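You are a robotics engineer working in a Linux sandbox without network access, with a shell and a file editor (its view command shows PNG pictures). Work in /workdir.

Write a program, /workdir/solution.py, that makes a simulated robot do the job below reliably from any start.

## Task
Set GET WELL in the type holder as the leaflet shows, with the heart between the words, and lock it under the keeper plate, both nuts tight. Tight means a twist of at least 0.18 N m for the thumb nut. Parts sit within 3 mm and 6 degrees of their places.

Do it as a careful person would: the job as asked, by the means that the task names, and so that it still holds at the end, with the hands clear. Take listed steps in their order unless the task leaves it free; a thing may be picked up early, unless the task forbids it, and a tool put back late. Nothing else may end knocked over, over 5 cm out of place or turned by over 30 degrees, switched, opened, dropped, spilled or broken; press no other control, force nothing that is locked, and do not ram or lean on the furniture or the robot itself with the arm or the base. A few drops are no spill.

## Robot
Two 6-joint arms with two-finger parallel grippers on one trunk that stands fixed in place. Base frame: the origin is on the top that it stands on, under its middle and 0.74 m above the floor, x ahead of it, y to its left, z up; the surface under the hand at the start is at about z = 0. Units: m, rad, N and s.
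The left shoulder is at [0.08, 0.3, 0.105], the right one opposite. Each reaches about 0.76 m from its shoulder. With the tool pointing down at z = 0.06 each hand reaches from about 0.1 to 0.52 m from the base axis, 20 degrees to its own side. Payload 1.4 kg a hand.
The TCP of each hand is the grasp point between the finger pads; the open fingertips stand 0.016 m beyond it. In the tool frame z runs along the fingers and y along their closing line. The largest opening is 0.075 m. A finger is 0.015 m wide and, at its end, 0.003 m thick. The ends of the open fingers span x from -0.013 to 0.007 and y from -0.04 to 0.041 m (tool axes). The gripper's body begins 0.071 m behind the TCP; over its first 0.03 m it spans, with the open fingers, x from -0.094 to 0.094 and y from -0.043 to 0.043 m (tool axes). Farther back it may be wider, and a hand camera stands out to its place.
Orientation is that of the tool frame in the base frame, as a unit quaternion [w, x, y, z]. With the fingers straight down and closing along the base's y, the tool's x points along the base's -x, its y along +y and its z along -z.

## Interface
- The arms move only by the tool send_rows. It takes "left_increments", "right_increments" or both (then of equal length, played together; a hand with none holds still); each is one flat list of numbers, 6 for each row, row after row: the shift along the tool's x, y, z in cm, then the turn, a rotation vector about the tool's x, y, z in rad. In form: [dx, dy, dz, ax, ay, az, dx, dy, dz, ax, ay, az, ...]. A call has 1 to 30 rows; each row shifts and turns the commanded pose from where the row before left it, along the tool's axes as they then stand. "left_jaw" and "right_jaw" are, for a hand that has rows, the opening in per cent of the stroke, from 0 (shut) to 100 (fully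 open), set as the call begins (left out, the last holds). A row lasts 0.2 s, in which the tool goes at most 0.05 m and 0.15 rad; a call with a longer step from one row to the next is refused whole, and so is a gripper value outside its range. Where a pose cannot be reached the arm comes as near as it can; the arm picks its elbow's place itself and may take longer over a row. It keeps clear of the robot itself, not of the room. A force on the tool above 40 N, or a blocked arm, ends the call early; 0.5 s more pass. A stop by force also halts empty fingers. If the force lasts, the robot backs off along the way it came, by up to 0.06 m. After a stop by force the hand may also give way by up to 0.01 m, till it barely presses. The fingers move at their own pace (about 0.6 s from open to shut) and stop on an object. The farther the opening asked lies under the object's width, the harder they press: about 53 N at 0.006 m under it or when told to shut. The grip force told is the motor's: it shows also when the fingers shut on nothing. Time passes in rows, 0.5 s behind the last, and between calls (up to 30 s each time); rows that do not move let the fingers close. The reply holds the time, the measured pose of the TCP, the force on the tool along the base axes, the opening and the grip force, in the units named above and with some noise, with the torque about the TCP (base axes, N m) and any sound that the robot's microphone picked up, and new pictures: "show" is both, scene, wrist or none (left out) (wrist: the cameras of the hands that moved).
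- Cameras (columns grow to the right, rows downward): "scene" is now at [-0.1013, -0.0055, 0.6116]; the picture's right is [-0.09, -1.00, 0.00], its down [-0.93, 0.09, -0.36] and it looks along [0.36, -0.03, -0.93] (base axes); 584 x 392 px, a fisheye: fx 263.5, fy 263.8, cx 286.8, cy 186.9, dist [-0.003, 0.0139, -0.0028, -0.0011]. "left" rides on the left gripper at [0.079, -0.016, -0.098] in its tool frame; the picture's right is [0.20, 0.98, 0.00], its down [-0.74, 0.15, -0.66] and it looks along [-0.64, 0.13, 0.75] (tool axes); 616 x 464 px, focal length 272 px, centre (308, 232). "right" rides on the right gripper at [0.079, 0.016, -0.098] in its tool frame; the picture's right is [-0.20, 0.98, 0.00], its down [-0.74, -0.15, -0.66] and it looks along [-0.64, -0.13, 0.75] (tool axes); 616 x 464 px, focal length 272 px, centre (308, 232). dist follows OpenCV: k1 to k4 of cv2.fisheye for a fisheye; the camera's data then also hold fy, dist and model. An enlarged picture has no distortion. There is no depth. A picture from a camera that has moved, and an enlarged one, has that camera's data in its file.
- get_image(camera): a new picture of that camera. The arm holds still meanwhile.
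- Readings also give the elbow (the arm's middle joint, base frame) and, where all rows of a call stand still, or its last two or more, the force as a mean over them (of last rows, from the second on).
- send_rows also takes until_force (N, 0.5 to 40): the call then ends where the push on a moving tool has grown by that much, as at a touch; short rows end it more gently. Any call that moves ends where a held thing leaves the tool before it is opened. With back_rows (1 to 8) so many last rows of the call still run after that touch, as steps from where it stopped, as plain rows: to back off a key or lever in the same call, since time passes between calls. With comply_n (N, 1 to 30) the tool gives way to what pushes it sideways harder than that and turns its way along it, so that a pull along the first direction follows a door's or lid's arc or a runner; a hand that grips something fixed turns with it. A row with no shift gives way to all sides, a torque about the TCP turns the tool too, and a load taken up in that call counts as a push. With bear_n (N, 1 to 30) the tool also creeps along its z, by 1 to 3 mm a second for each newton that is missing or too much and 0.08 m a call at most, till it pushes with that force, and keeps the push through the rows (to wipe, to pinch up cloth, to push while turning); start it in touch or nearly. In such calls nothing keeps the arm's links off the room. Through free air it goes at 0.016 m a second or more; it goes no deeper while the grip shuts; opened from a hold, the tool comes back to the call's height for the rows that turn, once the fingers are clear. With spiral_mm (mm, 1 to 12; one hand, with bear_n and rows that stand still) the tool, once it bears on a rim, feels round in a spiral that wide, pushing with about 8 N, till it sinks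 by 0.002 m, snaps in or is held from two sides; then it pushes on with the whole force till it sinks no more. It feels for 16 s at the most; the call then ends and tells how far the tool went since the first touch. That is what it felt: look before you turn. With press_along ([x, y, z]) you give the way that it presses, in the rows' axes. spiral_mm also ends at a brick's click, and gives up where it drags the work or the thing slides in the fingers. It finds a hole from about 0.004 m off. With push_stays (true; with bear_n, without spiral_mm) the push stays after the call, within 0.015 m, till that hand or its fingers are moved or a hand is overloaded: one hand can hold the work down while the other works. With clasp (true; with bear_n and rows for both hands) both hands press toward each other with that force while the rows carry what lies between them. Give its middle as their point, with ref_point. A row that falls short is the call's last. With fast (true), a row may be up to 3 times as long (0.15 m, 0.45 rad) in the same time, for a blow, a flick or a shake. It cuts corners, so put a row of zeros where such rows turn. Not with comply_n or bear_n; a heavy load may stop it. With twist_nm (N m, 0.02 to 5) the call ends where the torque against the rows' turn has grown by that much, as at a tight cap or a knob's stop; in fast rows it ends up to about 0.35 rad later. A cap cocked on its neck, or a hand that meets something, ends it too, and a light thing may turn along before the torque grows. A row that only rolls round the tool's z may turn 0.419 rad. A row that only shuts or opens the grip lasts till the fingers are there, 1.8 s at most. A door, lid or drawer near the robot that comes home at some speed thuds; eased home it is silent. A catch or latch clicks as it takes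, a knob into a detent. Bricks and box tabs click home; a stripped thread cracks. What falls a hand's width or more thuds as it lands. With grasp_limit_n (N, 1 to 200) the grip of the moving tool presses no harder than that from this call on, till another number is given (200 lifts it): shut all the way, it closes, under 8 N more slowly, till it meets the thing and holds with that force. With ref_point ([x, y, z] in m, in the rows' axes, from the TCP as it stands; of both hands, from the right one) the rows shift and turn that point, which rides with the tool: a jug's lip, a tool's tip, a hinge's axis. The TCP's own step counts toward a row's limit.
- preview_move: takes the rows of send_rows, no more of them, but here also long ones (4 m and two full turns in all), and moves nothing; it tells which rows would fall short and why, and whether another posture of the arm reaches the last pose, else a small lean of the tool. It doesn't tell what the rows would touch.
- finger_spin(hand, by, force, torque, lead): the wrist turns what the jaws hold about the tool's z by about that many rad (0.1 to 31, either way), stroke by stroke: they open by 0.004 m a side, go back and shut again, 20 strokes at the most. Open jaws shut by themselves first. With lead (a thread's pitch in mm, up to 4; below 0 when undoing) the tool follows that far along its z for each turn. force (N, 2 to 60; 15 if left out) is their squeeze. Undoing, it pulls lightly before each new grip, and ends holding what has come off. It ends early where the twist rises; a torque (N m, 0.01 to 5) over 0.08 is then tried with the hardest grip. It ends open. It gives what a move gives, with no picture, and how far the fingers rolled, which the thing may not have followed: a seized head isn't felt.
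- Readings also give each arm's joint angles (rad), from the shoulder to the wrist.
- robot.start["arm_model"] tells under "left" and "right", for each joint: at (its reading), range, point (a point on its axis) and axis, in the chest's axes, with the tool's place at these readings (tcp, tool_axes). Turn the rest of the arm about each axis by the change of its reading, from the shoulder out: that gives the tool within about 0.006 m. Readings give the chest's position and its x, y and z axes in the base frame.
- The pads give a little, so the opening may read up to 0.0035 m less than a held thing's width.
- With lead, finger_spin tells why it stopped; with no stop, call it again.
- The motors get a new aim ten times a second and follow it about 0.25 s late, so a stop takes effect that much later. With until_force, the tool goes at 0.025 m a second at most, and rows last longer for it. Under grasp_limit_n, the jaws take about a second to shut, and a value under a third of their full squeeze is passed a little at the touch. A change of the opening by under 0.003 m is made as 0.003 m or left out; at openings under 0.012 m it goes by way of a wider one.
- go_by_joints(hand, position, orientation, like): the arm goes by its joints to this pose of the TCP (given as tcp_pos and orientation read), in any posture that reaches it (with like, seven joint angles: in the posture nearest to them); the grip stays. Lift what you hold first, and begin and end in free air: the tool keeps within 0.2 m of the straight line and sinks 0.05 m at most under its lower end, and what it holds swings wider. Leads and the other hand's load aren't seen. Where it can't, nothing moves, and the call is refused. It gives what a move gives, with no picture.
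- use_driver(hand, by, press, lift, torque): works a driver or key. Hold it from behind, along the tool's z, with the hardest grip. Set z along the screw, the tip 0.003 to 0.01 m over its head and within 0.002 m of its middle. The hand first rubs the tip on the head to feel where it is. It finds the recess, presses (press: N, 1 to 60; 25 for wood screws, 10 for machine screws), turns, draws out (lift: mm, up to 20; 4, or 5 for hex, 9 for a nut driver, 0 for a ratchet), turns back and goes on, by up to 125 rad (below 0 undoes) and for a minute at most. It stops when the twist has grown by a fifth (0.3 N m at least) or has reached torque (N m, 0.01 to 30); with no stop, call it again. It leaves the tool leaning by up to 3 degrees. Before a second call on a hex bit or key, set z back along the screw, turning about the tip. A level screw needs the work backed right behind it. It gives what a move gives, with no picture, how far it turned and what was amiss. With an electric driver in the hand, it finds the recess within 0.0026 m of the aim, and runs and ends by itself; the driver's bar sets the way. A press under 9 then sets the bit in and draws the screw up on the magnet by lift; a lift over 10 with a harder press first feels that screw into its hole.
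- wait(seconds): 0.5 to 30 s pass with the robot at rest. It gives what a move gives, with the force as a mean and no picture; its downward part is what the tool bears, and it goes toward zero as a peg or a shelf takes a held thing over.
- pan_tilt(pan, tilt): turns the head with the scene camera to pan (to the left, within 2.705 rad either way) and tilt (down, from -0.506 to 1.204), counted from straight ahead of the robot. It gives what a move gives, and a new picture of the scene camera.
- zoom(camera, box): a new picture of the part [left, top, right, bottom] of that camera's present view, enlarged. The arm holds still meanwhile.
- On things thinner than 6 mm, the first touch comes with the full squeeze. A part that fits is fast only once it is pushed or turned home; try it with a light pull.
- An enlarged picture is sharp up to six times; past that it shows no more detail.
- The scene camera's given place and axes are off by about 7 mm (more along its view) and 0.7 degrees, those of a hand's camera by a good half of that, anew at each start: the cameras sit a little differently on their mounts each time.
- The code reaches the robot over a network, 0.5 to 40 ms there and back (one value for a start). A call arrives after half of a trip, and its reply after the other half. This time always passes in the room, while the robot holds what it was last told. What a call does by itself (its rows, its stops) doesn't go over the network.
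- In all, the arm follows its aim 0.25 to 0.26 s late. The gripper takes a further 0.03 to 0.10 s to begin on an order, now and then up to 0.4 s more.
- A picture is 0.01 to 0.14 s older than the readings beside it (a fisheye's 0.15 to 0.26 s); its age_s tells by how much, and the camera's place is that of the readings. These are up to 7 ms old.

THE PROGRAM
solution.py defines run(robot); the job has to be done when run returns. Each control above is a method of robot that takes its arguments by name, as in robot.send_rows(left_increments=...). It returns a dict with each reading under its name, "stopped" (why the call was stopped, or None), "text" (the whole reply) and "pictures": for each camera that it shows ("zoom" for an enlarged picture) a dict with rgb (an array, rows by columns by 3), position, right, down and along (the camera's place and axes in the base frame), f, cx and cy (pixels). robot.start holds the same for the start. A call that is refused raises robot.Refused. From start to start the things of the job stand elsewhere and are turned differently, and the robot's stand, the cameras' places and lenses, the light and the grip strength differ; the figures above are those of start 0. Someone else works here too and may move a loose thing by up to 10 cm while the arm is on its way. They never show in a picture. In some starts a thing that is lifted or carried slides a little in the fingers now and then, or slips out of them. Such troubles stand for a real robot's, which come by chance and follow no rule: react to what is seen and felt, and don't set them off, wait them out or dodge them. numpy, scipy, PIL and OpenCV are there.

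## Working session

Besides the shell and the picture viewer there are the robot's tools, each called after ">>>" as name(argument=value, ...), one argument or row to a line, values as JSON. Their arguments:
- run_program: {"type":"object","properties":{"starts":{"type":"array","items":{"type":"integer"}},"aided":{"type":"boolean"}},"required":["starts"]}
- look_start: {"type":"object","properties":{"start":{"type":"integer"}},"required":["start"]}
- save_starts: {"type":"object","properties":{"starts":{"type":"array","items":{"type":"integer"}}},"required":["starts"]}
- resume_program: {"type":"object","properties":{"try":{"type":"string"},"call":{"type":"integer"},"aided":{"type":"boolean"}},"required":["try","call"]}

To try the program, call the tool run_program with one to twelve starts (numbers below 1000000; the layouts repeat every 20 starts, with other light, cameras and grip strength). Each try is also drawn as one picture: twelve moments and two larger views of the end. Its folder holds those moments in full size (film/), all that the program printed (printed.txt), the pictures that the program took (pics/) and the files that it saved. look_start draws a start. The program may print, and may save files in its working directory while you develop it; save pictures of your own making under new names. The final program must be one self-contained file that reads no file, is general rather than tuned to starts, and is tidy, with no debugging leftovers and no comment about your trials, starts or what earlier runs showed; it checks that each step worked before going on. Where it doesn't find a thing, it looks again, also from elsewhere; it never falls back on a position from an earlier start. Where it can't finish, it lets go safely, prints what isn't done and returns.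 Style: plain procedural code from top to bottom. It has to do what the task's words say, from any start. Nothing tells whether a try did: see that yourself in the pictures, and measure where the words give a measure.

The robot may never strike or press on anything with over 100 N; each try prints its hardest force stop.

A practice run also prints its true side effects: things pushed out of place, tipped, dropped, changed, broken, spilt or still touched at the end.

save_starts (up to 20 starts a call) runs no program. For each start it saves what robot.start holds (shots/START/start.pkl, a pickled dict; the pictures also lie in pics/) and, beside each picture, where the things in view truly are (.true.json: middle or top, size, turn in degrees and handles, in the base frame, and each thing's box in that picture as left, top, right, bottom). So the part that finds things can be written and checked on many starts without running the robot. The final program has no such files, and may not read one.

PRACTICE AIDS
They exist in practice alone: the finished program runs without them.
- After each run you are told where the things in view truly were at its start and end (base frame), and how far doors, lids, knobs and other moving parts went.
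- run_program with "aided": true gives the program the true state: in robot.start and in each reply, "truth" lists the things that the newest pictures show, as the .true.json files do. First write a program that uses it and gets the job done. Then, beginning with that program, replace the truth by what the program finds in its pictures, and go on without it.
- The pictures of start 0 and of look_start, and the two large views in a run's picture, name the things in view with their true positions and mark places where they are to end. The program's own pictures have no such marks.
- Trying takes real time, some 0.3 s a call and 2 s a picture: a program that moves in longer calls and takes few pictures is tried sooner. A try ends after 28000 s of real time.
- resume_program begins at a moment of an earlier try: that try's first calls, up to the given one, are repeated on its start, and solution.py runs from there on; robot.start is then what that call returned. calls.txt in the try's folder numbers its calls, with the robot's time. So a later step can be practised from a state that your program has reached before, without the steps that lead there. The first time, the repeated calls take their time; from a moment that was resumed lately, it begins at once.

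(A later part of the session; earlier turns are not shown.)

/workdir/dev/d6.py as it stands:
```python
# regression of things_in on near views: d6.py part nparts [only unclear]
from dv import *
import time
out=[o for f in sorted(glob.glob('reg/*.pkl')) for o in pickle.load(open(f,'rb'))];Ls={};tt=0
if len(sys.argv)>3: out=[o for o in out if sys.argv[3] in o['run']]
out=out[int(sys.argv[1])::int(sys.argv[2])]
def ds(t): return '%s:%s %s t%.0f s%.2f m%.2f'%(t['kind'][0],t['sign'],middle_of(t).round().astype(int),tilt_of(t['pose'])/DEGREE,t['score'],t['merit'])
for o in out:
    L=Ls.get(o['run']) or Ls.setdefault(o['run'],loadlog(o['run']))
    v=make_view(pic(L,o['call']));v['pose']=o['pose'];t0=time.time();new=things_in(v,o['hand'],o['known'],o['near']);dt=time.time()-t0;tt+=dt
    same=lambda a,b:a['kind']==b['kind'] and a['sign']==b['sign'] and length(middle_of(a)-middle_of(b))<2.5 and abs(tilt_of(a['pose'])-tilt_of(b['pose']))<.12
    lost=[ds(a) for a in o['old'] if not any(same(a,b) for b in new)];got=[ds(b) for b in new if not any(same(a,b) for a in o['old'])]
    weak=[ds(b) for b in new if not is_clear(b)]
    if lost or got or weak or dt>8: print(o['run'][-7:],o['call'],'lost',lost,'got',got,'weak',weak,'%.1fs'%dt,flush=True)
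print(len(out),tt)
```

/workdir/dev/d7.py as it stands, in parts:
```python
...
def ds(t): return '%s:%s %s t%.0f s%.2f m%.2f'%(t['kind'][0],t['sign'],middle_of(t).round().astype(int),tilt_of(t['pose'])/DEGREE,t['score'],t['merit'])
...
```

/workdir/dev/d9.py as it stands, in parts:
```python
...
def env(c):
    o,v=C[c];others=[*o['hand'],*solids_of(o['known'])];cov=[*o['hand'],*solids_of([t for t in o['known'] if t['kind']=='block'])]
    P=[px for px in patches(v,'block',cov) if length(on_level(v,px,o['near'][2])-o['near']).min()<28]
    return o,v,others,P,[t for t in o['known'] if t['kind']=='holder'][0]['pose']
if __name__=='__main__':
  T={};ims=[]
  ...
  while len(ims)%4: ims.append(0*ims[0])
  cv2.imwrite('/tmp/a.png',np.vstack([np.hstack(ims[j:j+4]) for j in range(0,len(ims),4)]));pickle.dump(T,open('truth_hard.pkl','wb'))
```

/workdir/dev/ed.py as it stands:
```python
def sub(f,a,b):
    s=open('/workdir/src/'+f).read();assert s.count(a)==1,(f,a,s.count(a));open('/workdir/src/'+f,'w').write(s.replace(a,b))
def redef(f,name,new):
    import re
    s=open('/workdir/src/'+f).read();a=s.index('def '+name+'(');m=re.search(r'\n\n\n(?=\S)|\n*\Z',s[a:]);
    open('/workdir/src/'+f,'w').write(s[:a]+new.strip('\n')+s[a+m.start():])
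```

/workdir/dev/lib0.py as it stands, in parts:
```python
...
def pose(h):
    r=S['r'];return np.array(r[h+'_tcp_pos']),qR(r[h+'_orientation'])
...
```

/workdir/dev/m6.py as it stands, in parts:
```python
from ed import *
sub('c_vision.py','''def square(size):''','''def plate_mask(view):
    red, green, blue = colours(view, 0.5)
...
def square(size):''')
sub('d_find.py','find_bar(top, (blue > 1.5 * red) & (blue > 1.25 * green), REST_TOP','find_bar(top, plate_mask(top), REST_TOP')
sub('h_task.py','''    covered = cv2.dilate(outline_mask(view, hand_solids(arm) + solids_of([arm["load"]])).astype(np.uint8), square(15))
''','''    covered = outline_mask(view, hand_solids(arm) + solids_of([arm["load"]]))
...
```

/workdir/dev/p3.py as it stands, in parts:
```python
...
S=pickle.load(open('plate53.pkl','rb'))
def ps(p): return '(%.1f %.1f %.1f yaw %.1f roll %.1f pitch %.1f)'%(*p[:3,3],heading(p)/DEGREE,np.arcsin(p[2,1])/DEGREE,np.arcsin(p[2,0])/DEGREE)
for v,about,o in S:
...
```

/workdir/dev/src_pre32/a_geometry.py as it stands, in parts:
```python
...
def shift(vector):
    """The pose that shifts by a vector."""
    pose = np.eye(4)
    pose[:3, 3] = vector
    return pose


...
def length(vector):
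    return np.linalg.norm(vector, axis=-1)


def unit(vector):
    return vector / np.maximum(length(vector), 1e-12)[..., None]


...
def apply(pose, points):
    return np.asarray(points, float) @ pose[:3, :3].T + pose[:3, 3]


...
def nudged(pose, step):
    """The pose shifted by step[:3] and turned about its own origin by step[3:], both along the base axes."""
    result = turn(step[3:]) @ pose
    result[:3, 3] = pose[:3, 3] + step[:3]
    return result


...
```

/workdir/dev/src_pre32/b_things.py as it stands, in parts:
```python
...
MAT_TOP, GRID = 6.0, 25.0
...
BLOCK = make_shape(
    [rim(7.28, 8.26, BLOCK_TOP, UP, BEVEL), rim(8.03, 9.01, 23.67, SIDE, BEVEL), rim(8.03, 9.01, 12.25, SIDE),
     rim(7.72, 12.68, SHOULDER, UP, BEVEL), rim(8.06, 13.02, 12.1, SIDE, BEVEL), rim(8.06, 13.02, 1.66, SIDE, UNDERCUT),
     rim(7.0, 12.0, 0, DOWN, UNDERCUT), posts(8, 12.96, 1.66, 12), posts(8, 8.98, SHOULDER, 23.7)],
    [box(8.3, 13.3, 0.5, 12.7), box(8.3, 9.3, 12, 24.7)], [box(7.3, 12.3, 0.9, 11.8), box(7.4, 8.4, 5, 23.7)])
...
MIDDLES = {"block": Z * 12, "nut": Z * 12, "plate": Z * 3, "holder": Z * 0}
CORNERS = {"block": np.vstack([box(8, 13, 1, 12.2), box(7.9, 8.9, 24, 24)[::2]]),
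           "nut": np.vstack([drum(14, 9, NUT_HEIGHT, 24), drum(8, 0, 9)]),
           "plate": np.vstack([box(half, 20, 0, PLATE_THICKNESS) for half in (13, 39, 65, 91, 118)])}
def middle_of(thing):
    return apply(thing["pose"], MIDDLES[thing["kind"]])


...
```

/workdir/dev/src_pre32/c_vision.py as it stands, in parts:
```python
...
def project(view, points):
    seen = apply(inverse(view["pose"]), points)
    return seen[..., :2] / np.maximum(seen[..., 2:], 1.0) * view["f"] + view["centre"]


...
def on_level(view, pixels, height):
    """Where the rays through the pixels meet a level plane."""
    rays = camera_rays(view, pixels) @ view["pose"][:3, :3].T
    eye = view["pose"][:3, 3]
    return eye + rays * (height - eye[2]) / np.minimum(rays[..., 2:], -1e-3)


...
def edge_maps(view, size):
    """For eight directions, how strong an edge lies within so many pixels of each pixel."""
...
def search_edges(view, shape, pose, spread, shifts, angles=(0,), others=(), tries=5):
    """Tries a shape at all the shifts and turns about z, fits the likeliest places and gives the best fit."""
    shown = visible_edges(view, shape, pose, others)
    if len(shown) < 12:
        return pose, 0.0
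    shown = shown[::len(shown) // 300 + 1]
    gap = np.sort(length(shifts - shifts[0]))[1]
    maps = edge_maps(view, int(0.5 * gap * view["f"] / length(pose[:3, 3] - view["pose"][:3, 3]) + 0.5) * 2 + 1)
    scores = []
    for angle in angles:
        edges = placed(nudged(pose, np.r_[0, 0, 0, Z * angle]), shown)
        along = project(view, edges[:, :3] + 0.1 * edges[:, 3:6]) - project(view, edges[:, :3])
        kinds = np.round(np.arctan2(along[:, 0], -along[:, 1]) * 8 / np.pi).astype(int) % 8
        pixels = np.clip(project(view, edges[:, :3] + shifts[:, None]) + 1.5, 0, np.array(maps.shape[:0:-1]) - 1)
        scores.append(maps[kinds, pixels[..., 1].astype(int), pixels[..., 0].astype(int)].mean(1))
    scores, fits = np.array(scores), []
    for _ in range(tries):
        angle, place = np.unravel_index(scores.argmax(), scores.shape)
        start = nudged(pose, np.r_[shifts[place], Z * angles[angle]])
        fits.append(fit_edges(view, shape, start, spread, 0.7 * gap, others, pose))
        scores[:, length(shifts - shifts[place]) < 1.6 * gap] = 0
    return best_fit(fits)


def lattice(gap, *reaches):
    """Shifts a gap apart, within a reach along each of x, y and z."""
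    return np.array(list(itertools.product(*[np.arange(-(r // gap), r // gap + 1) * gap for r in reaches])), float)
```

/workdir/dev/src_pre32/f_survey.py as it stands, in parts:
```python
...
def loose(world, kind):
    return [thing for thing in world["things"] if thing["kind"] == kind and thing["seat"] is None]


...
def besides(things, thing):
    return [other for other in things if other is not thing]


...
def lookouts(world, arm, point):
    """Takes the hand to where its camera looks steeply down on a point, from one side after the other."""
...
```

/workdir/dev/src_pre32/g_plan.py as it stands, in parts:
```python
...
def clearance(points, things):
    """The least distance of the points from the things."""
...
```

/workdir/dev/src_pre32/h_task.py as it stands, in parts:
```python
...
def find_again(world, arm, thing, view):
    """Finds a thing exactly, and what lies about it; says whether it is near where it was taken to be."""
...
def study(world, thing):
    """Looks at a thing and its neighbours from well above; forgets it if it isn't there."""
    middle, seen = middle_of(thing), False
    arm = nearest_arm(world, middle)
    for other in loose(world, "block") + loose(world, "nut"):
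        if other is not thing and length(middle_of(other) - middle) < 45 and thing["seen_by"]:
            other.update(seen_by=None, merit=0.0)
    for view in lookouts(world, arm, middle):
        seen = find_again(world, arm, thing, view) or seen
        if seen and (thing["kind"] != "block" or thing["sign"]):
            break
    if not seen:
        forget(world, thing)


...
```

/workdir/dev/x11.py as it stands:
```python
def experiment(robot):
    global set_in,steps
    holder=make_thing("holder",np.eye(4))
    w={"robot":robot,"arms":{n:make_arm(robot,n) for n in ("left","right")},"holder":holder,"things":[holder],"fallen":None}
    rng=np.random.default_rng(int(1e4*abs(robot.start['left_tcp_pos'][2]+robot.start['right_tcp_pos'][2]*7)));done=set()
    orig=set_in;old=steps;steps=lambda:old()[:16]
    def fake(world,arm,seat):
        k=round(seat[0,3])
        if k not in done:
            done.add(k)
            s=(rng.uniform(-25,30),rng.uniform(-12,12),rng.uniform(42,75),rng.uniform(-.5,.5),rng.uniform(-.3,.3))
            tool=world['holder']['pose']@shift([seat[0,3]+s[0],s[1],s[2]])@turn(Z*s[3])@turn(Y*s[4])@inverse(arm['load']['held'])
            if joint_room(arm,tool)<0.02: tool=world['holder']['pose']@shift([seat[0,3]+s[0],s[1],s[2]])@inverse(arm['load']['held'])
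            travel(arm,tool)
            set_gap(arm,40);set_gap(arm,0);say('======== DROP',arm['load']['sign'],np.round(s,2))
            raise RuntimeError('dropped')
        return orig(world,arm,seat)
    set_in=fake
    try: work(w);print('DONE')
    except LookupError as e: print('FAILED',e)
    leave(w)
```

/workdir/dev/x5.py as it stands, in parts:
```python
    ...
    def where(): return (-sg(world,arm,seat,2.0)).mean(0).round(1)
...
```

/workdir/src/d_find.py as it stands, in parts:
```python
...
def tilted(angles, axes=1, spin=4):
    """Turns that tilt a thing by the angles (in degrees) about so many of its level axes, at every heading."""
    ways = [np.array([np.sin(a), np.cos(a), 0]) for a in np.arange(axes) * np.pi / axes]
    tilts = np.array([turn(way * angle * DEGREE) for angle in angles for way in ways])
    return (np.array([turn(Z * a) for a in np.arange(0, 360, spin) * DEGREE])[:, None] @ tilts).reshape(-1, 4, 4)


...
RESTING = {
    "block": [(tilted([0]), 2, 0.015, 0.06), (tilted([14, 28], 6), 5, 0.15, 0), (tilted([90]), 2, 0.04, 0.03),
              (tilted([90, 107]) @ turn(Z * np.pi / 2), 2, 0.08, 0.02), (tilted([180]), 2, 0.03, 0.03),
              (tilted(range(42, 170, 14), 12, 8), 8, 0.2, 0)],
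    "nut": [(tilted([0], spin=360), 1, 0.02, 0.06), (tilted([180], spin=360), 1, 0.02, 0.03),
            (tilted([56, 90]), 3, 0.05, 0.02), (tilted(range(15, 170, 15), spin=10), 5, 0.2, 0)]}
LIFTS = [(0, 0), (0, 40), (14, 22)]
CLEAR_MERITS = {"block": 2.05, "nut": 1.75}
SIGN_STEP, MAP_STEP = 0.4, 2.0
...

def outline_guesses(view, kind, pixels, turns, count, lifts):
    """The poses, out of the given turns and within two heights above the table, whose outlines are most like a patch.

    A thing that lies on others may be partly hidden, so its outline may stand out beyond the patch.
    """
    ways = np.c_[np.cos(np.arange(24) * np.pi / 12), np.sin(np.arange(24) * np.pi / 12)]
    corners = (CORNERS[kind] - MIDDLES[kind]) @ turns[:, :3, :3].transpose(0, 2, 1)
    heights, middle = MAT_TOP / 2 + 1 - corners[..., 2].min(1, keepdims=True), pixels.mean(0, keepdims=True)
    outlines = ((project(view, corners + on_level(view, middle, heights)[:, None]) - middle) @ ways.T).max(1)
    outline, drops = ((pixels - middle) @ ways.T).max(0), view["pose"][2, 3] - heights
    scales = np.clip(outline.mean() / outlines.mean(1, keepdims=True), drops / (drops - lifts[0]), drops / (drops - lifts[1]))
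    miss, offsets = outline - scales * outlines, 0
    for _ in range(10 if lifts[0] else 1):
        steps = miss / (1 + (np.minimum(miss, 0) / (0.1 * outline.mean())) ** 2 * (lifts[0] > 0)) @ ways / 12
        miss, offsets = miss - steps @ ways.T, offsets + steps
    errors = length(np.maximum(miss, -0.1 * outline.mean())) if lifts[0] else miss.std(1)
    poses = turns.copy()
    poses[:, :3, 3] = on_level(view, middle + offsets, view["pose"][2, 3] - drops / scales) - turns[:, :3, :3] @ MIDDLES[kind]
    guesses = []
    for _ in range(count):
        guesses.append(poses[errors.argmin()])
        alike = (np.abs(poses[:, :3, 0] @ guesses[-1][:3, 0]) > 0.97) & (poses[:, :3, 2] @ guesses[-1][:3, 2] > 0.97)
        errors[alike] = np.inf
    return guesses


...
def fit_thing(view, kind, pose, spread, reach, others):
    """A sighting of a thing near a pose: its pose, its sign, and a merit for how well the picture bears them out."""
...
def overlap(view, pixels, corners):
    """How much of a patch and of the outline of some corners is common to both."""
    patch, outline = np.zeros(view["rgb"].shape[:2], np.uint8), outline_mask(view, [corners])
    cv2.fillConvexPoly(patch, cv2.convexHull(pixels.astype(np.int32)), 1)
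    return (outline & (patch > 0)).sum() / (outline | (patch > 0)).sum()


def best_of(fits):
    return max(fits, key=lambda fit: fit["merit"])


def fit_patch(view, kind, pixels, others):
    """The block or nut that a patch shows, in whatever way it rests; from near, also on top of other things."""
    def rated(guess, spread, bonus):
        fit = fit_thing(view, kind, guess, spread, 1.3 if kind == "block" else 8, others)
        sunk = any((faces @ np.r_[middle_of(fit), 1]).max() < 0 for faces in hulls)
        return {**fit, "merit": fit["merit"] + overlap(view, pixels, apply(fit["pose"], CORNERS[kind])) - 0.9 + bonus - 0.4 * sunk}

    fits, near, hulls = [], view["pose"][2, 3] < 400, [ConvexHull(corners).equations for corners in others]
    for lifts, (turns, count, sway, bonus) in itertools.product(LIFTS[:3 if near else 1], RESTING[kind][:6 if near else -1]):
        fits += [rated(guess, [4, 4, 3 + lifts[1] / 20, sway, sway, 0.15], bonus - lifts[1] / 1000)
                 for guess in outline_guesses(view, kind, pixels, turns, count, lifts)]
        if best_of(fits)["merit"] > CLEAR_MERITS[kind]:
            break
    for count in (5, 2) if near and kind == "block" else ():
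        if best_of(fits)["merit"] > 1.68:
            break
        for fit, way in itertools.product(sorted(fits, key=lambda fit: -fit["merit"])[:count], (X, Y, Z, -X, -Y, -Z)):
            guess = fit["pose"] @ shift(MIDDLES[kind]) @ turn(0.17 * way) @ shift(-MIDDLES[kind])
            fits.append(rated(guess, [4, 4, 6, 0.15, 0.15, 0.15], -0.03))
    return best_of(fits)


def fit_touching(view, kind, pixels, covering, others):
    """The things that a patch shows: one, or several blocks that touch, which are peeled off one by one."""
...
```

View /tmp/a.png

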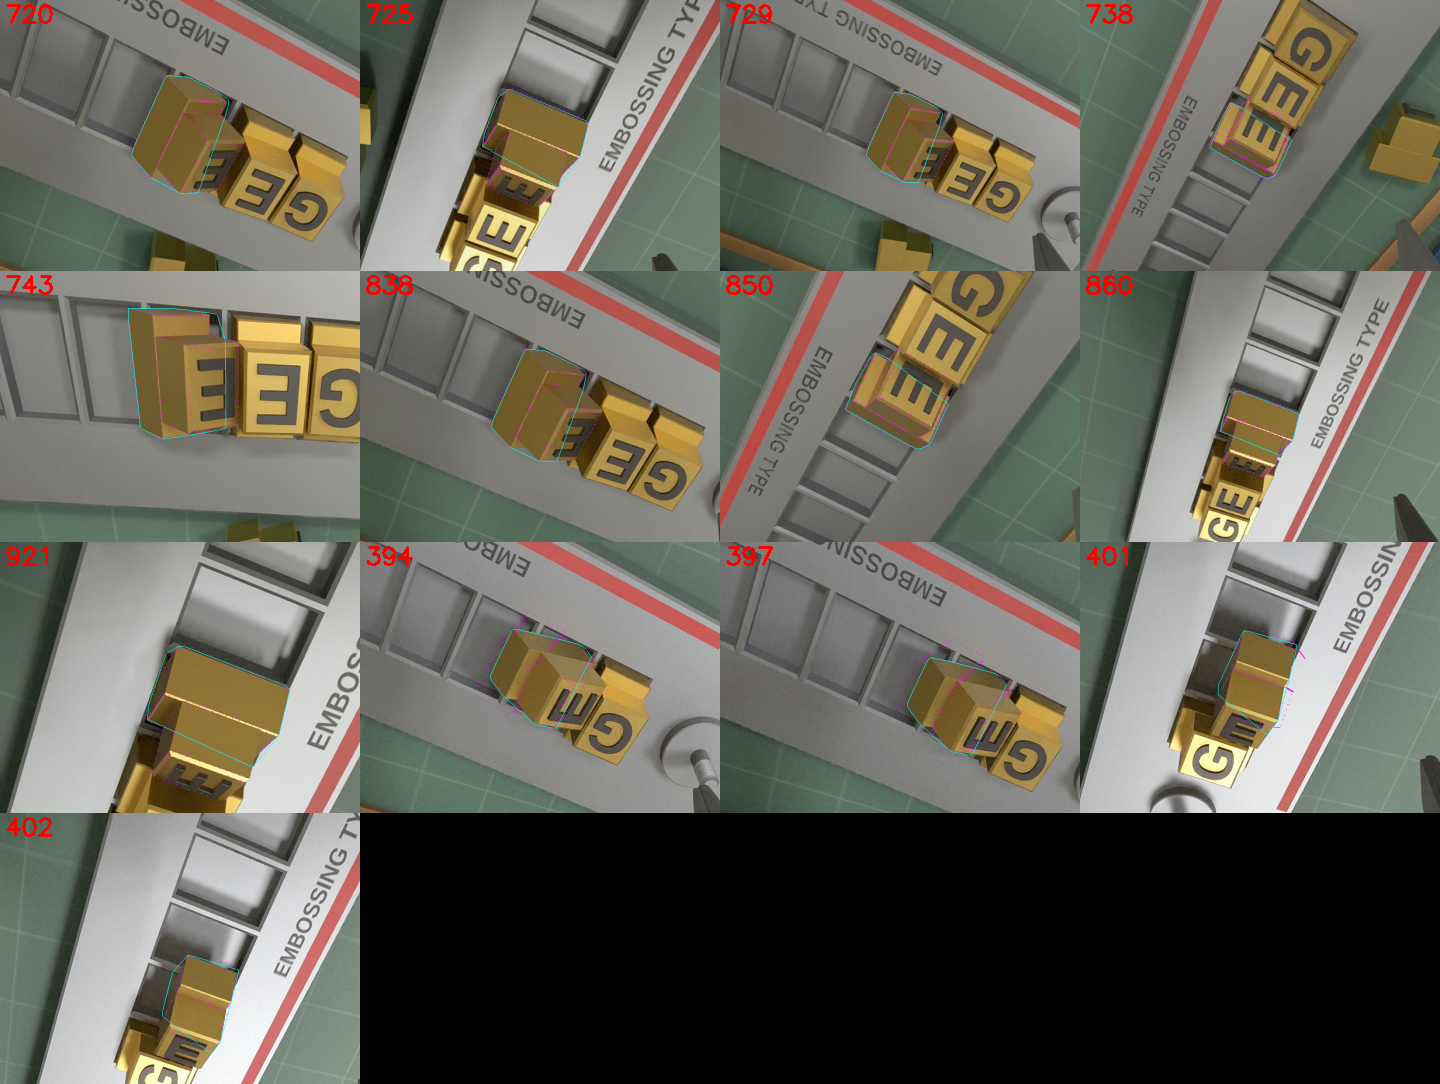

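```bash
cd /workdir/dev && cat > d10.py <<'EOF'
from d9 import *
TT=pickle.load(open('truth_hard.pkl','rb'))
ALL=tilted(range(10,180,12),12,8)
def edge_guesses(view,pixels,count,lift=15,gap=2.0,reach=2,wo=0.1):
    turns=ALL
    ways = np.c_[np.cos(np.arange(24) * np.pi / 12), np.sin(np.arange(24) * np.pi / 12)]
    axes=turns[:,:3,:3].transpose(0,2,1)
    corners=(CORNERS['block']-MIDDLES['block'])@axes
    heights=4+lift-corners[...,2].min(1,keepdims=True);middle=pixels.mean(0,keepdims=True)
    mid=on_level(view,middle,heights)
    scale=view['f']/length(mid.mean(0)-view['pose'][:3,3])
    outlines=(project(view,corners+mid[:,None])@ways.T).max(1);outline=(pixels@ways.T).max(0)
    miss=outline-outlines;offsets=0
    for _ in range(10):
        steps = miss / (1 + (np.minimum(miss, 0) / (1.5*scale)) ** 2) @ ways / 12
        miss, offsets = miss - steps @ ways.T, offsets + steps
    mid=on_level(view,middle+offsets,heights)
    E=BLOCK['edges'][::3].reshape(-1,4,3)
    pts=(E[:,0]-MIDDLES['block'])@axes+mid[:,None];way=unit(view['pose'][:3,3]-mid)[:,None]
    shown=np.maximum((E[:,2]@axes*way).sum(-1),(E[:,3]@axes*way).sum(-1))>0.1
    px=project(view,pts);along=project(view,pts+.1*E[:,1]@axes)-px
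    kinds=np.round(np.arctan2(along[...,0],-along[...,1])*8/np.pi).astype(int)%8
    maps=edge_maps(view,int(.5*gap*scale+.5)*2+1)
    sh=lattice(gap,reach,reach,0)[:,:2]*scale;S=[]
    for s in sh:
        p=np.clip(px+s+1.5,0,np.array(maps.shape[:0:-1])-1).astype(int)
        S.append((maps[kinds,p[...,1],p[...,0]]*shown).sum(1)/shown.sum(1)-wo*np.sqrt((np.clip((miss-s@ways.T)/scale,-1.5,99)**2).mean(1)))
    S=np.array(S);mid=on_level(view,middle+offsets+sh[S.argmax(0)],heights);S=S.max(0)
    poses=turns.copy();poses[:,:3,3]=mid-turns[:,:3,:3]@MIDDLES['block'];out=[]
    for _ in range(count):
        out.append(poses[S.argmax()])
        S[(np.abs(poses[:, :3, 0] @ out[-1][:3, 0]) > 0.97) & (poses[:, :3, 2] @ out[-1][:3, 2] > 0.97)]=-9
    return out
if __name__=='__main__':
  kw=eval('dict(%s)'%sys.argv[1]);print(kw)
  for c in (353,367,720,725,729,738,743,838,850,860,921,394,397,401,402):
    o,v,others,P,H=env(c);px=max(P,key=len);t0=time.time()
    G=edge_guesses(v,px,30,**kw);t1=time.time();res=[]
    for r,g in enumerate(G):
        f=fit_thing(v,'block',g,[4,4,4,.2,.2,.15],1.5,others);ov=overlap(v,px,apply(f['pose'],CORNERS['block']));f['merit']+=ov-.9;res.append((f['merit'],r,ov,f))
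    res.sort(key=lambda x:-x[0])
    near=[r for r,g in enumerate(G) if c in TT and abs(g[:3,0]@TT[c][:3,0])>.97 and g[:3,2]@TT[c][:3,2]>.97]
    print(c,'%.1f %.1f'%(t1-t0,time.time()-t1),near,[(r,ds(f)) for m,r,ov,f in res[:2]],flush=True)
EOF
export OMP_NUM_THREADS=1 OPENBLAS_NUM_THREADS=1; (python d10.py "lift=15" > /tmp/o0 & python d10.py "lift=12,gap=3,reach=3" > /tmp/o1; wait); cat /tmp/o0 /tmp/o1 | cut -c1-200
```

```text
{'lift': 15}
353 0.7 0.8 [] [(0, 'b:E [ 285 -100   31] t58 s0.62 m1.82'), (1, 'b:None [ 286 -100   31] t118 s0.65 m1.54')]
367 0.6 0.9 [] [(0, 'b:None [310 -98  32] t75 s0.58 m1.47'), (8, 'b:None [310 -99  35] t68 s0.59 m1.42')]
720 0.6 1.0 [0, 1, 3] [(0, 'b:E [311 -99  31] t41 s0.83 m1.99'), (1, 'b:E [311 -99  31] t41 s0.80 m1.96')]
725 0.6 0.7 [0] [(0, 'b:E [ 314 -102   37] t42 s0.47 m1.50'), (19, 'b:None [ 313 -103   31] t69 s0.52 m1.30')]
729 0.5 0.8 [0, 1, 7] [(7, 'b:E [311 -99  31] t41 s0.86 m2.01'), (0, 'b:E [311 -99  31] t41 s0.86 m2.01')]
738 0.6 0.8 [1, 12, 14] [(1, 'b:E [311 -99  32] t38 s0.63 m1.78'), (12, 'b:E [311 -99  31] t42 s0.65 m1.72')]
743 0.6 0.9 [0, 3] [(0, 'b:E [311 -99  34] t40 s0.66 m1.89'), (2, 'b:None [311 -98  31] t87 s0.46 m1.30')]
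838 0.6 1.0 [0, 1, 17] [(1, 'b:E [311 -99  31] t43 s0.83 m1.98'), (0, 'b:E [311 -99  31] t42 s0.76 m1.92')]
850 0.6 0.9 [0, 4] [(23, 'b:None [310 -98  34] t78 s0.41 m1.29'), (2, 'b:None [311 -96  31] t160 s0.63 m1.27')]
860 0.6 0.8 [23] [(2, 'b:None [ 311 -104   33] t69 s0.71 m1.39'), (0, 'b:None [ 311 -102   28] t70 s0.66 m1.37')]
921 0.6 0.9 [] [(0, 'b:None [ 311 -100   27] t57 s0.53 m1.25'), (1, 'b:None [ 312 -103   28] t77 s0.54 m1.24')]
394 0.6 0.9 [] [(3, 'b:E [ 323 -135   33] t29 s0.88 m2.03'), (1, 'b:E [ 323 -135   33] t29 s0.88 m2.03')]
397 0.6 0.9 [] [(1, 'b:E [ 323 -135   33] t29 s0.86 m2.01'), (3, 'b:E [ 323 -135   33] t29 s0.86 m2.01')]
401 0.6 0.8 [8] [(5, 'b:F [ 322 -139   36] t43 s0.45 m1.50'), (1, 'b:None [ 321 -138   30] t119 s0.52 m1.37')]
402 0.6 0.8 [6] [(3, 'b:C [ 323 -141   37] t45 s0.49 m1.51'), (5, 'b:None [ 322 -139   31] t119 s0.49 m1.31')]
{'lift': 12, 'gap': 3, 'reach': 3}
353 0.7 0.7 [] [(5, 'b:None [ 288 -110   26] t111 s0.75 m1.63'), (2, 'b:None [ 283 -102   30] t119 s0.69 m1.58')]
367 0.6 0.9 [] [(10, 'b:None [310 -98  33] t67 s0.66 m1.49'), (0, 'b:None [310 -98  32] t73 s0.60 m1.48')]
720 0.6 0.8 [0, 15] [(0, 'b:E [311 -99  31] t41 s0.83 m1.99'), (15, 'b:E [311 -99  31] t41 s0.83 m1.98')]
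725 0.6 0.8 [0, 14, 17] [(0, 'b:E [310 -99  28] t47 s0.53 m1.58'), (25, 'b:None [ 313 -100   29] t123 s0.65 m1.31')]
729 0.5 0.8 [0, 2, 24] [(24, 'b:E [311 -99  31] t41 s0.86 m2.01'), (0, 'b:E [311 -99  31] t41 s0.85 m2.01')]
738 0.6 0.8 [0, 2, 8] [(2, 'b:E [311 -99  31] t41 s0.87 m2.01'), (3, 'b:None [ 310 -102   30] t147 s0.57 m1.43')]
743 0.6 0.9 [0, 18] [(0, 'b:E [311 -99  31] t41 s0.87 m2.12'), (18, 'b:E [311 -99  31] t40 s0.47 m1.69')]
838 0.6 0.9 [0] [(0, 'b:E [311 -99  31] t43 s0.83 m1.98'), (9, 'b:E [310 -99  32] t53 s0.41 m1.50')]
850 0.6 0.8 [0, 1, 13] [(1, 'b:E [311 -99  30] t43 s0.88 m2.04'), (3, 'b:None [ 310 -102   29] t144 s0.57 m1.42')]
860 0.6 0.8 [9] [(0, 'b:None [ 311 -101   27] t68 s0.68 m1.41'), (2, 'b:None [ 312 -103   34] t61 s0.71 m1.40')]
921 0.7 0.8 [1, 15] [(20, 'b:None [ 314 -104   32] t154 s0.35 m1.28'), (13, 'b:None [ 311 -101   26] t69 s0.47 m1.23')]
394 0.6 0.9 [] [(2, 'b:E [ 322 -135   35] t28 s0.77 m1.89'), (7, 'b:E [ 321 -136   35] t32 s0.42 m1.46')]
397 0.6 0.9 [] [(2, 'b:E [ 322 -136   35] t28 s0.65 m1.77'), (9, 'b:E [ 321 -136   34] t33 s0.41 m1.44')]
401 0.5 0.8 [11] [(16, 'b:E [ 324 -136   32] t31 s0.75 m1.86'), (1, 'b:None [ 321 -138   29] t118 s0.55 m1.41')]
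402 0.6 0.8 [10] [(22, 'b:F [ 324 -136   30] t36 s0.49 m1.56'), (10, 'b:None [ 322 -141   32] t66 s0.64 m1.47')]
```

```bash
cd /workdir/dev && cp src_pre32/d_find.py ../src/d_find.py && cat > /tmp/e3.py <<'EOF'
from ed import *
redef('d_find.py','outline_guesses','''
def distinct_best(kind, turns, middles, errors, count):
    """The poses of so many of the turns, each about its middle, that have the least errors and are unlike one another."""
    guesses = []
    for _ in range(count):
        best = errors.argmin()
        guesses.append(shift(middles[best]) @ turns[best] @ shift(-MIDDLES[kind]))
        alike = (np.abs(turns[:, :3, 0] @ turns[best, :3, 0]) > 0.97) & (turns[:, :3, 2] @ turns[best, :3, 2] > 0.97)
        errors = np.where(alike, np.inf, errors)
    return guesses


def turned_outlines(view, kind, turns, pixel, lift):
    """For each turn of a thing that is seen at a pixel and lifted off the table: its middle's height, and its extent in all ways."""
    corners = (CORNERS[kind] - MIDDLES[kind]) @ turns[:, :3, :3].transpose(0, 2, 1)
    heights = MAT_TOP / 2 + 1 + lift - corners[..., 2].min(1, keepdims=True)
    return heights, ((project(view, corners + on_level(view, pixel, heights)[:, None]) - pixel) @ WAYS.T).max(1)


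def outline_guesses(view, kind, pixels, turns, count, highest):
    """The poses, out of the given turns and up to a height above the table, whose outlines are most like a patch."""
    middle = pixels.mean(0, keepdims=True)
    heights, outlines = turned_outlines(view, kind, turns, middle, 0)
    outline, drops = ((pixels - middle) @ WAYS.T).max(0), view["pose"][2, 3] - heights
    scales = np.clip(outline.mean() / outlines.mean(1, keepdims=True), 1, drops / (drops - highest))
    miss = outline - scales * outlines
    offsets = miss @ WAYS / 12
    middles = on_level(view, middle + offsets, view["pose"][2, 3] - drops / scales)
    return distinct_best(kind, turns, middles, (miss - offsets @ WAYS.T).std(1), count)


def edge_guesses(view, pixels, lift, count):
    """The poses of a block, lifted so far off the table, that best meet the picture's edges; a patch may show only part of it."""
    middle, eye, axes = pixels.mean(0, keepdims=True), view["pose"][:3, 3], ANY_TURN[:, :3, :3].transpose(0, 2, 1)
    heights, outlines = turned_outlines(view, "block", ANY_TURN, middle, lift)
    scale = view["f"] / length(on_level(view, middle, heights).mean(0) - eye)
    miss, offsets = (((pixels - middle) @ WAYS.T).max(0) - outlines) / scale, 0
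    for _ in range(10):
        steps = miss / (1 + (np.minimum(miss, 0) / 1.5) ** 2) @ WAYS / 12
        miss, offsets = miss - steps @ WAYS.T, offsets + steps
    middles = on_level(view, middle + scale * offsets, heights)[:, None]
    points, ways, *faces = (part @ axes for part in np.split(BLOCK["edges"][::3] - np.r_[MIDDLES["block"], np.zeros(9)], 4, 1))
    shown = np.max([(face * unit(eye - middles)).sum(-1) for face in faces], 0) > 0.1
    places, shifts = project(view, points + middles), lattice(2.5, 2.5, 2.5, 0)[:, :2]
    along = project(view, points + middles + 0.1 * ways) - places
    errors = np.array([0.02 * length(np.maximum(miss - aside @ WAYS.T, -1.5))
                       - np.average(edge_strength(view, places + scale * aside, along, 2.5 * scale), 1, shown) for aside in shifts])
    middles = on_level(view, middle + scale * (offsets + shifts[errors.argmin(0)]), heights)
    return distinct_best("block", ANY_TURN, middles, errors.min(0), count)
''')
redef('d_find.py','fit_patch','''
def fit_patch(view, kind, pixels, others):
    """The block or nut that a patch shows, in whatever way it rests; from near, also on top of other things."""
    def rated(guess, spread, bonus):
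        fit = fit_thing(view, kind, guess, spread, 1.3 if kind == "block" else 8, others)
        sunk = any((faces @ np.r_[middle_of(fit), 1]).max() < 0 for faces in hulls)
        return {**fit, "merit": fit["merit"] + overlap(view, pixels, apply(fit["pose"], CORNERS[kind])) - 0.9 + bonus - 0.4 * sunk}

    fits, near, hulls = [], view["pose"][2, 3] < 400, [ConvexHull(corners).equations for corners in others]
    for highest, (turns, count, sway, bonus) in itertools.product((0, 40) if near else (0,), RESTING[kind][:6 if near else -1]):
        fits += [rated(guess, [4, 4, 3 + highest / 20, sway, sway, 0.15], bonus - highest / 1000)
                 for guess in outline_guesses(view, kind, pixels, turns, count, highest)]
        if best_of(fits)["merit"] > CLEAR_MERITS[kind]:
            return best_of(fits)
    for count in (0, 5, 2, 1) if near and kind == "block" else ():
        if best_of(fits)["score"] > 0.78:
            break
        likeliest = [fit["pose"] @ shift(MIDDLES[kind]) for fit in sorted(fits, key=lambda fit: -fit["merit"])[:count]]
        guesses = [nudged(pose, step) @ shift(-MIDDLES[kind]) for pose in likeliest for step in NUDGES]
        guesses = guesses or [guess for lift in (2, 12, 19) for guess in edge_guesses(view, pixels, lift, 8)]
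        fits += [rated(guess, [4, 4, 6, 0.15, 0.15, 0.15], -0.03) for guess in guesses]
    return best_of(fits)
''')
sub('d_find.py','''CLEAR_MERITS = {''','''ANY_TURN = tilted(range(10, 180, 12), 12, 8)
NUDGES = np.vstack([np.eye(6)[2:], -np.eye(6)[2:]]) * [0, 0, 3, 0.17, 0.17, 0.17]
WAYS = np.c_[np.cos(np.arange(24) * np.pi / 12), np.sin(np.arange(24) * np.pi / 12)]
CLEAR_MERITS = {''')
redef('c_vision.py','edge_maps','''
def edge_strength(view, pixels, along, reach):
    """How strong an edge runs along a direction about each of the pixels, within a square of about the reach."""
    size = int(reach / 2 + 0.5) * 2 + 1
    if size not in view["maps"]:
        down, across = np.gradient(cv2.GaussianBlur(view["soft"], (0, 0), 1.0), axis=(0, 1))
        maps = []
        for angle in np.arange(8) * np.pi / 8:
            ahead = length(across * np.cos(angle) + down * np.sin(angle))
            aside = length(down * np.cos(angle) - across * np.sin(angle))
            strength = np.tanh(np.maximum(ahead - 1.5 * aside, 0) / (2 * view["grain"])).astype(np.float32)
            maps.append(cv2.blur(cv2.dilate(strength, np.ones((size, size), np.uint8)), (size, size)))
        view["maps"][size] = np.pad(maps, ((0, 0), (1, 1), (1, 1)), constant_values=0.25)
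    maps, kinds = view["maps"][size], np.round(np.arctan2(along[..., 0], -along[..., 1]) * 8 / np.pi).astype(int) % 8
    pixels = np.clip(pixels + 1.5, 0, np.array(maps.shape[:0:-1]) - 1).astype(int)
    return maps[kinds, pixels[..., 1], pixels[..., 0]]
''')
sub('c_vision.py','''    maps = edge_maps(view, int(0.5 * gap * view["f"] / length(pose[:3, 3] - view["pose"][:3, 3]) + 0.5) * 2 + 1)
    scores = []
''','''    scores, reach = [], gap * view["f"] / length(pose[:3, 3] - view["pose"][:3, 3])
''')
sub('c_vision.py','''        kinds = np.round(np.arctan2(along[:, 0], -along[:, 1]) * 8 / np.pi).astype(int) % 8
        pixels = np.clip(project(view, edges[:, :3] + shifts[:, None]) + 1.5, 0, np.array(maps.shape[:0:-1]) - 1)
        scores.append(maps[kinds, pixels[..., 1].astype(int), pixels[..., 0].astype(int)].mean(1))
''','''        scores.append(edge_strength(view, project(view, edges[:, :3] + shifts[:, None]), along, reach).mean(1))
''')
EOF
PYTHONPATH=. python /tmp/e3.py; export OMP_NUM_THREADS=1 OPENBLAS_NUM_THREADS=1; (python d7.py 0 2 > /tmp/o0 & python d7.py 1 2 > /tmp/o1; wait); sort /tmp/o0 /tmp/o1 | sed -E 's/\[.b:None.*\] ->/->/' | cut -c1-230
```

```text
_start3 353 -> ['b:E [284 -95  33] t65 s0.77 m1.90'] 5.0s
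_start3 367 -> ['b:None [310 -97  31] t66 s0.69 m1.53'] 26.0s
_start3 411 -> ['b:E [284 -99  32] t68 s0.78 m1.99'] 4.9s
_start3 476 -> ['b:E [ 285 -100   31] t67 s0.86 m2.12'] 4.7s
_start3 720 -> ['b:E [311 -99  31] t41 s0.83 m1.96'] 3.3s
_start3 725 -> ['b:E [ 312 -100   31] t42 s0.83 m1.91'] 5.1s
_start3 729 -> ['b:E [311 -99  31] t41 s0.86 m1.98'] 3.6s
_start3 738 -> ['b:E [311 -99  31] t41 s0.88 m1.99'] 4.2s
_start3 743 -> ['b:E [311 -99  31] t41 s0.87 m2.09'] 3.4s
_start3 838 -> ['b:E [311 -99  31] t43 s0.82 m1.95'] 3.6s
_start3 850 -> ['b:E [311 -99  30] t43 s0.88 m2.01'] 3.6s
_start3 860 -> ['b:E [311 -99  30] t41 s0.76 m1.76'] 5.5s
_start3 921 -> ['b:E [311 -99  30] t43 s0.76 m1.78'] 5.9s
_start8 394 -> ['b:E [ 323 -135   33] t29 s0.88 m2.00'] 3.9s
_start8 397 -> ['b:E [ 323 -135   33] t29 s0.86 m1.98'] 4.4s
_start8 401 -> ['b:E [ 323 -136   32] t30 s0.76 m1.85'] 6.1s
_start8 402 -> ['b:E [ 324 -136   32] t29 s0.78 m1.85'] 5.6s
_start8 447 ['n:None [ 329 -122   15] t67 s0.95 m1.58'] -> [] 1.0s
_start8 504 [] -> [] 1.0s
_start8 559 ['n:None [ 314 -231   18] t120 s0.53 m1.32'] -> ['b:None [ 288 -231   31] t90 s0.70 m1.64'] 6.4s
start10 565 -> ['b:None [ 230 -196   33] t89 s0.68 m1.59'] 5.0s
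start10 863 ['n:None [ 236 -205   17] t62 s0.88 m1.50'] -> [] 0.8s
start62 116 -> ['b:None [314 -65  31] t87 s0.79 m1.65'] 3.2s
start62 123 [] -> ['b:None [314 -64  29] t88 s0.80 m1.68'] 25.9s
start62 406 -> ['b:None [313 -70  30] t121 s0.89 m1.75'] 21.8s
start62 699 ['b:W [307 -80  25] t2 s0.59 m1.85'] -> ['b:W [308 -85  36] t1 s0.78 m2.02'] 7.2s
start62 704 -> ['b:W [309 -85  35] t0 s0.90 m2.01'] 6.1s
start62 705 -> ['b:W [309 -84  35] t1 s0.82 m1.90'] 6.6s
start62 713 ['b:W [307 -80  26] t1 s0.61 m1.87'] -> ['b:W [308 -84  35] t0 s0.91 m2.15'] 6.1s
```

```bash
cd /workdir/dev && export OMP_NUM_THREADS=1 OPENBLAS_NUM_THREADS=1; (timeout 560 python d6.py 0 2 030 > /tmp/o0 & timeout 560 python d6.py 1 2 030 > /tmp/o1; wait); sort /tmp/o0 /tmp/o1 | cut -c1-250
```

```text
108 151.29930019378662
109 116.02012491226196
start60 204 lost ['b:C [ 321 -331   15] t0 s0.61 m1.97', 'b:None [ 347 -320   16] t178 s0.64 m1.52'] got ['b:C [ 321 -330   18] t0 s0.81 m1.95', 'b:None [ 345 -321   19] t180 s0.89 m1.88'] weak [] 20.0s
start60 207 lost ['b:E [ 487 -426   16] t1 s0.68 m1.91'] got ['b:E [ 485 -426   18] t0 s0.93 m2.06'] weak [] 3.8s
start62 116 lost ['b:None [319 -59  20] t79 s0.60 m1.42'] got ['b:None [314 -65  31] t87 s0.79 m1.65'] weak [] 3.4s
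start62 118 lost ['b:None [318 -59  20] t78 s0.62 m1.43'] got ['b:None [314 -65  31] t87 s0.80 m1.66'] weak [] 3.5s
start62 122 lost [] got [] weak [] 21.6s
start62 123 lost [] got ['b:None [314 -64  29] t88 s0.80 m1.68'] weak [] 24.7s
start62 126 lost ['n:None [315 -84  17] t55 s0.78 m1.32'] got ['b:None [315 -64  30] t88 s0.80 m1.64'] weak [] 26.0s
start62 171 lost ['b:None [ 279 -356   13] t89 s0.62 m1.62'] got ['b:None [ 279 -357   15] t89 s0.71 m1.64'] weak [] 5.7s
start68 542 lost [] got [] weak [] 22.0s
start68 82 lost [] got ['b:G [256  39  18] t0 s0.89 m1.91'] weak [] 4.8s
```

```bash
cd /workdir/dev && cat > /tmp/e4.py <<'EOF'
from ed import *
sub('h_task.py','''    for view in lookouts(world, arm, middle):
        seen = find_again(world, arm, thing, view) or seen
''','''    for view in lookouts(world, arm, middle):
        for plate in besides(loose(world, "plate"), thing):
            if plate["seen_by"] != arm["name"] and clearance(middle[None], [plate]) < 30:
                find_again(world, arm, plate, view)
        seen = find_again(world, arm, thing, view) or seen
''')
EOF
PYTHONPATH=. python /tmp/e4.py; cd ..; ./build.sh dev/w1.py dev/x11.py
```

```text
2224 solution.py
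```

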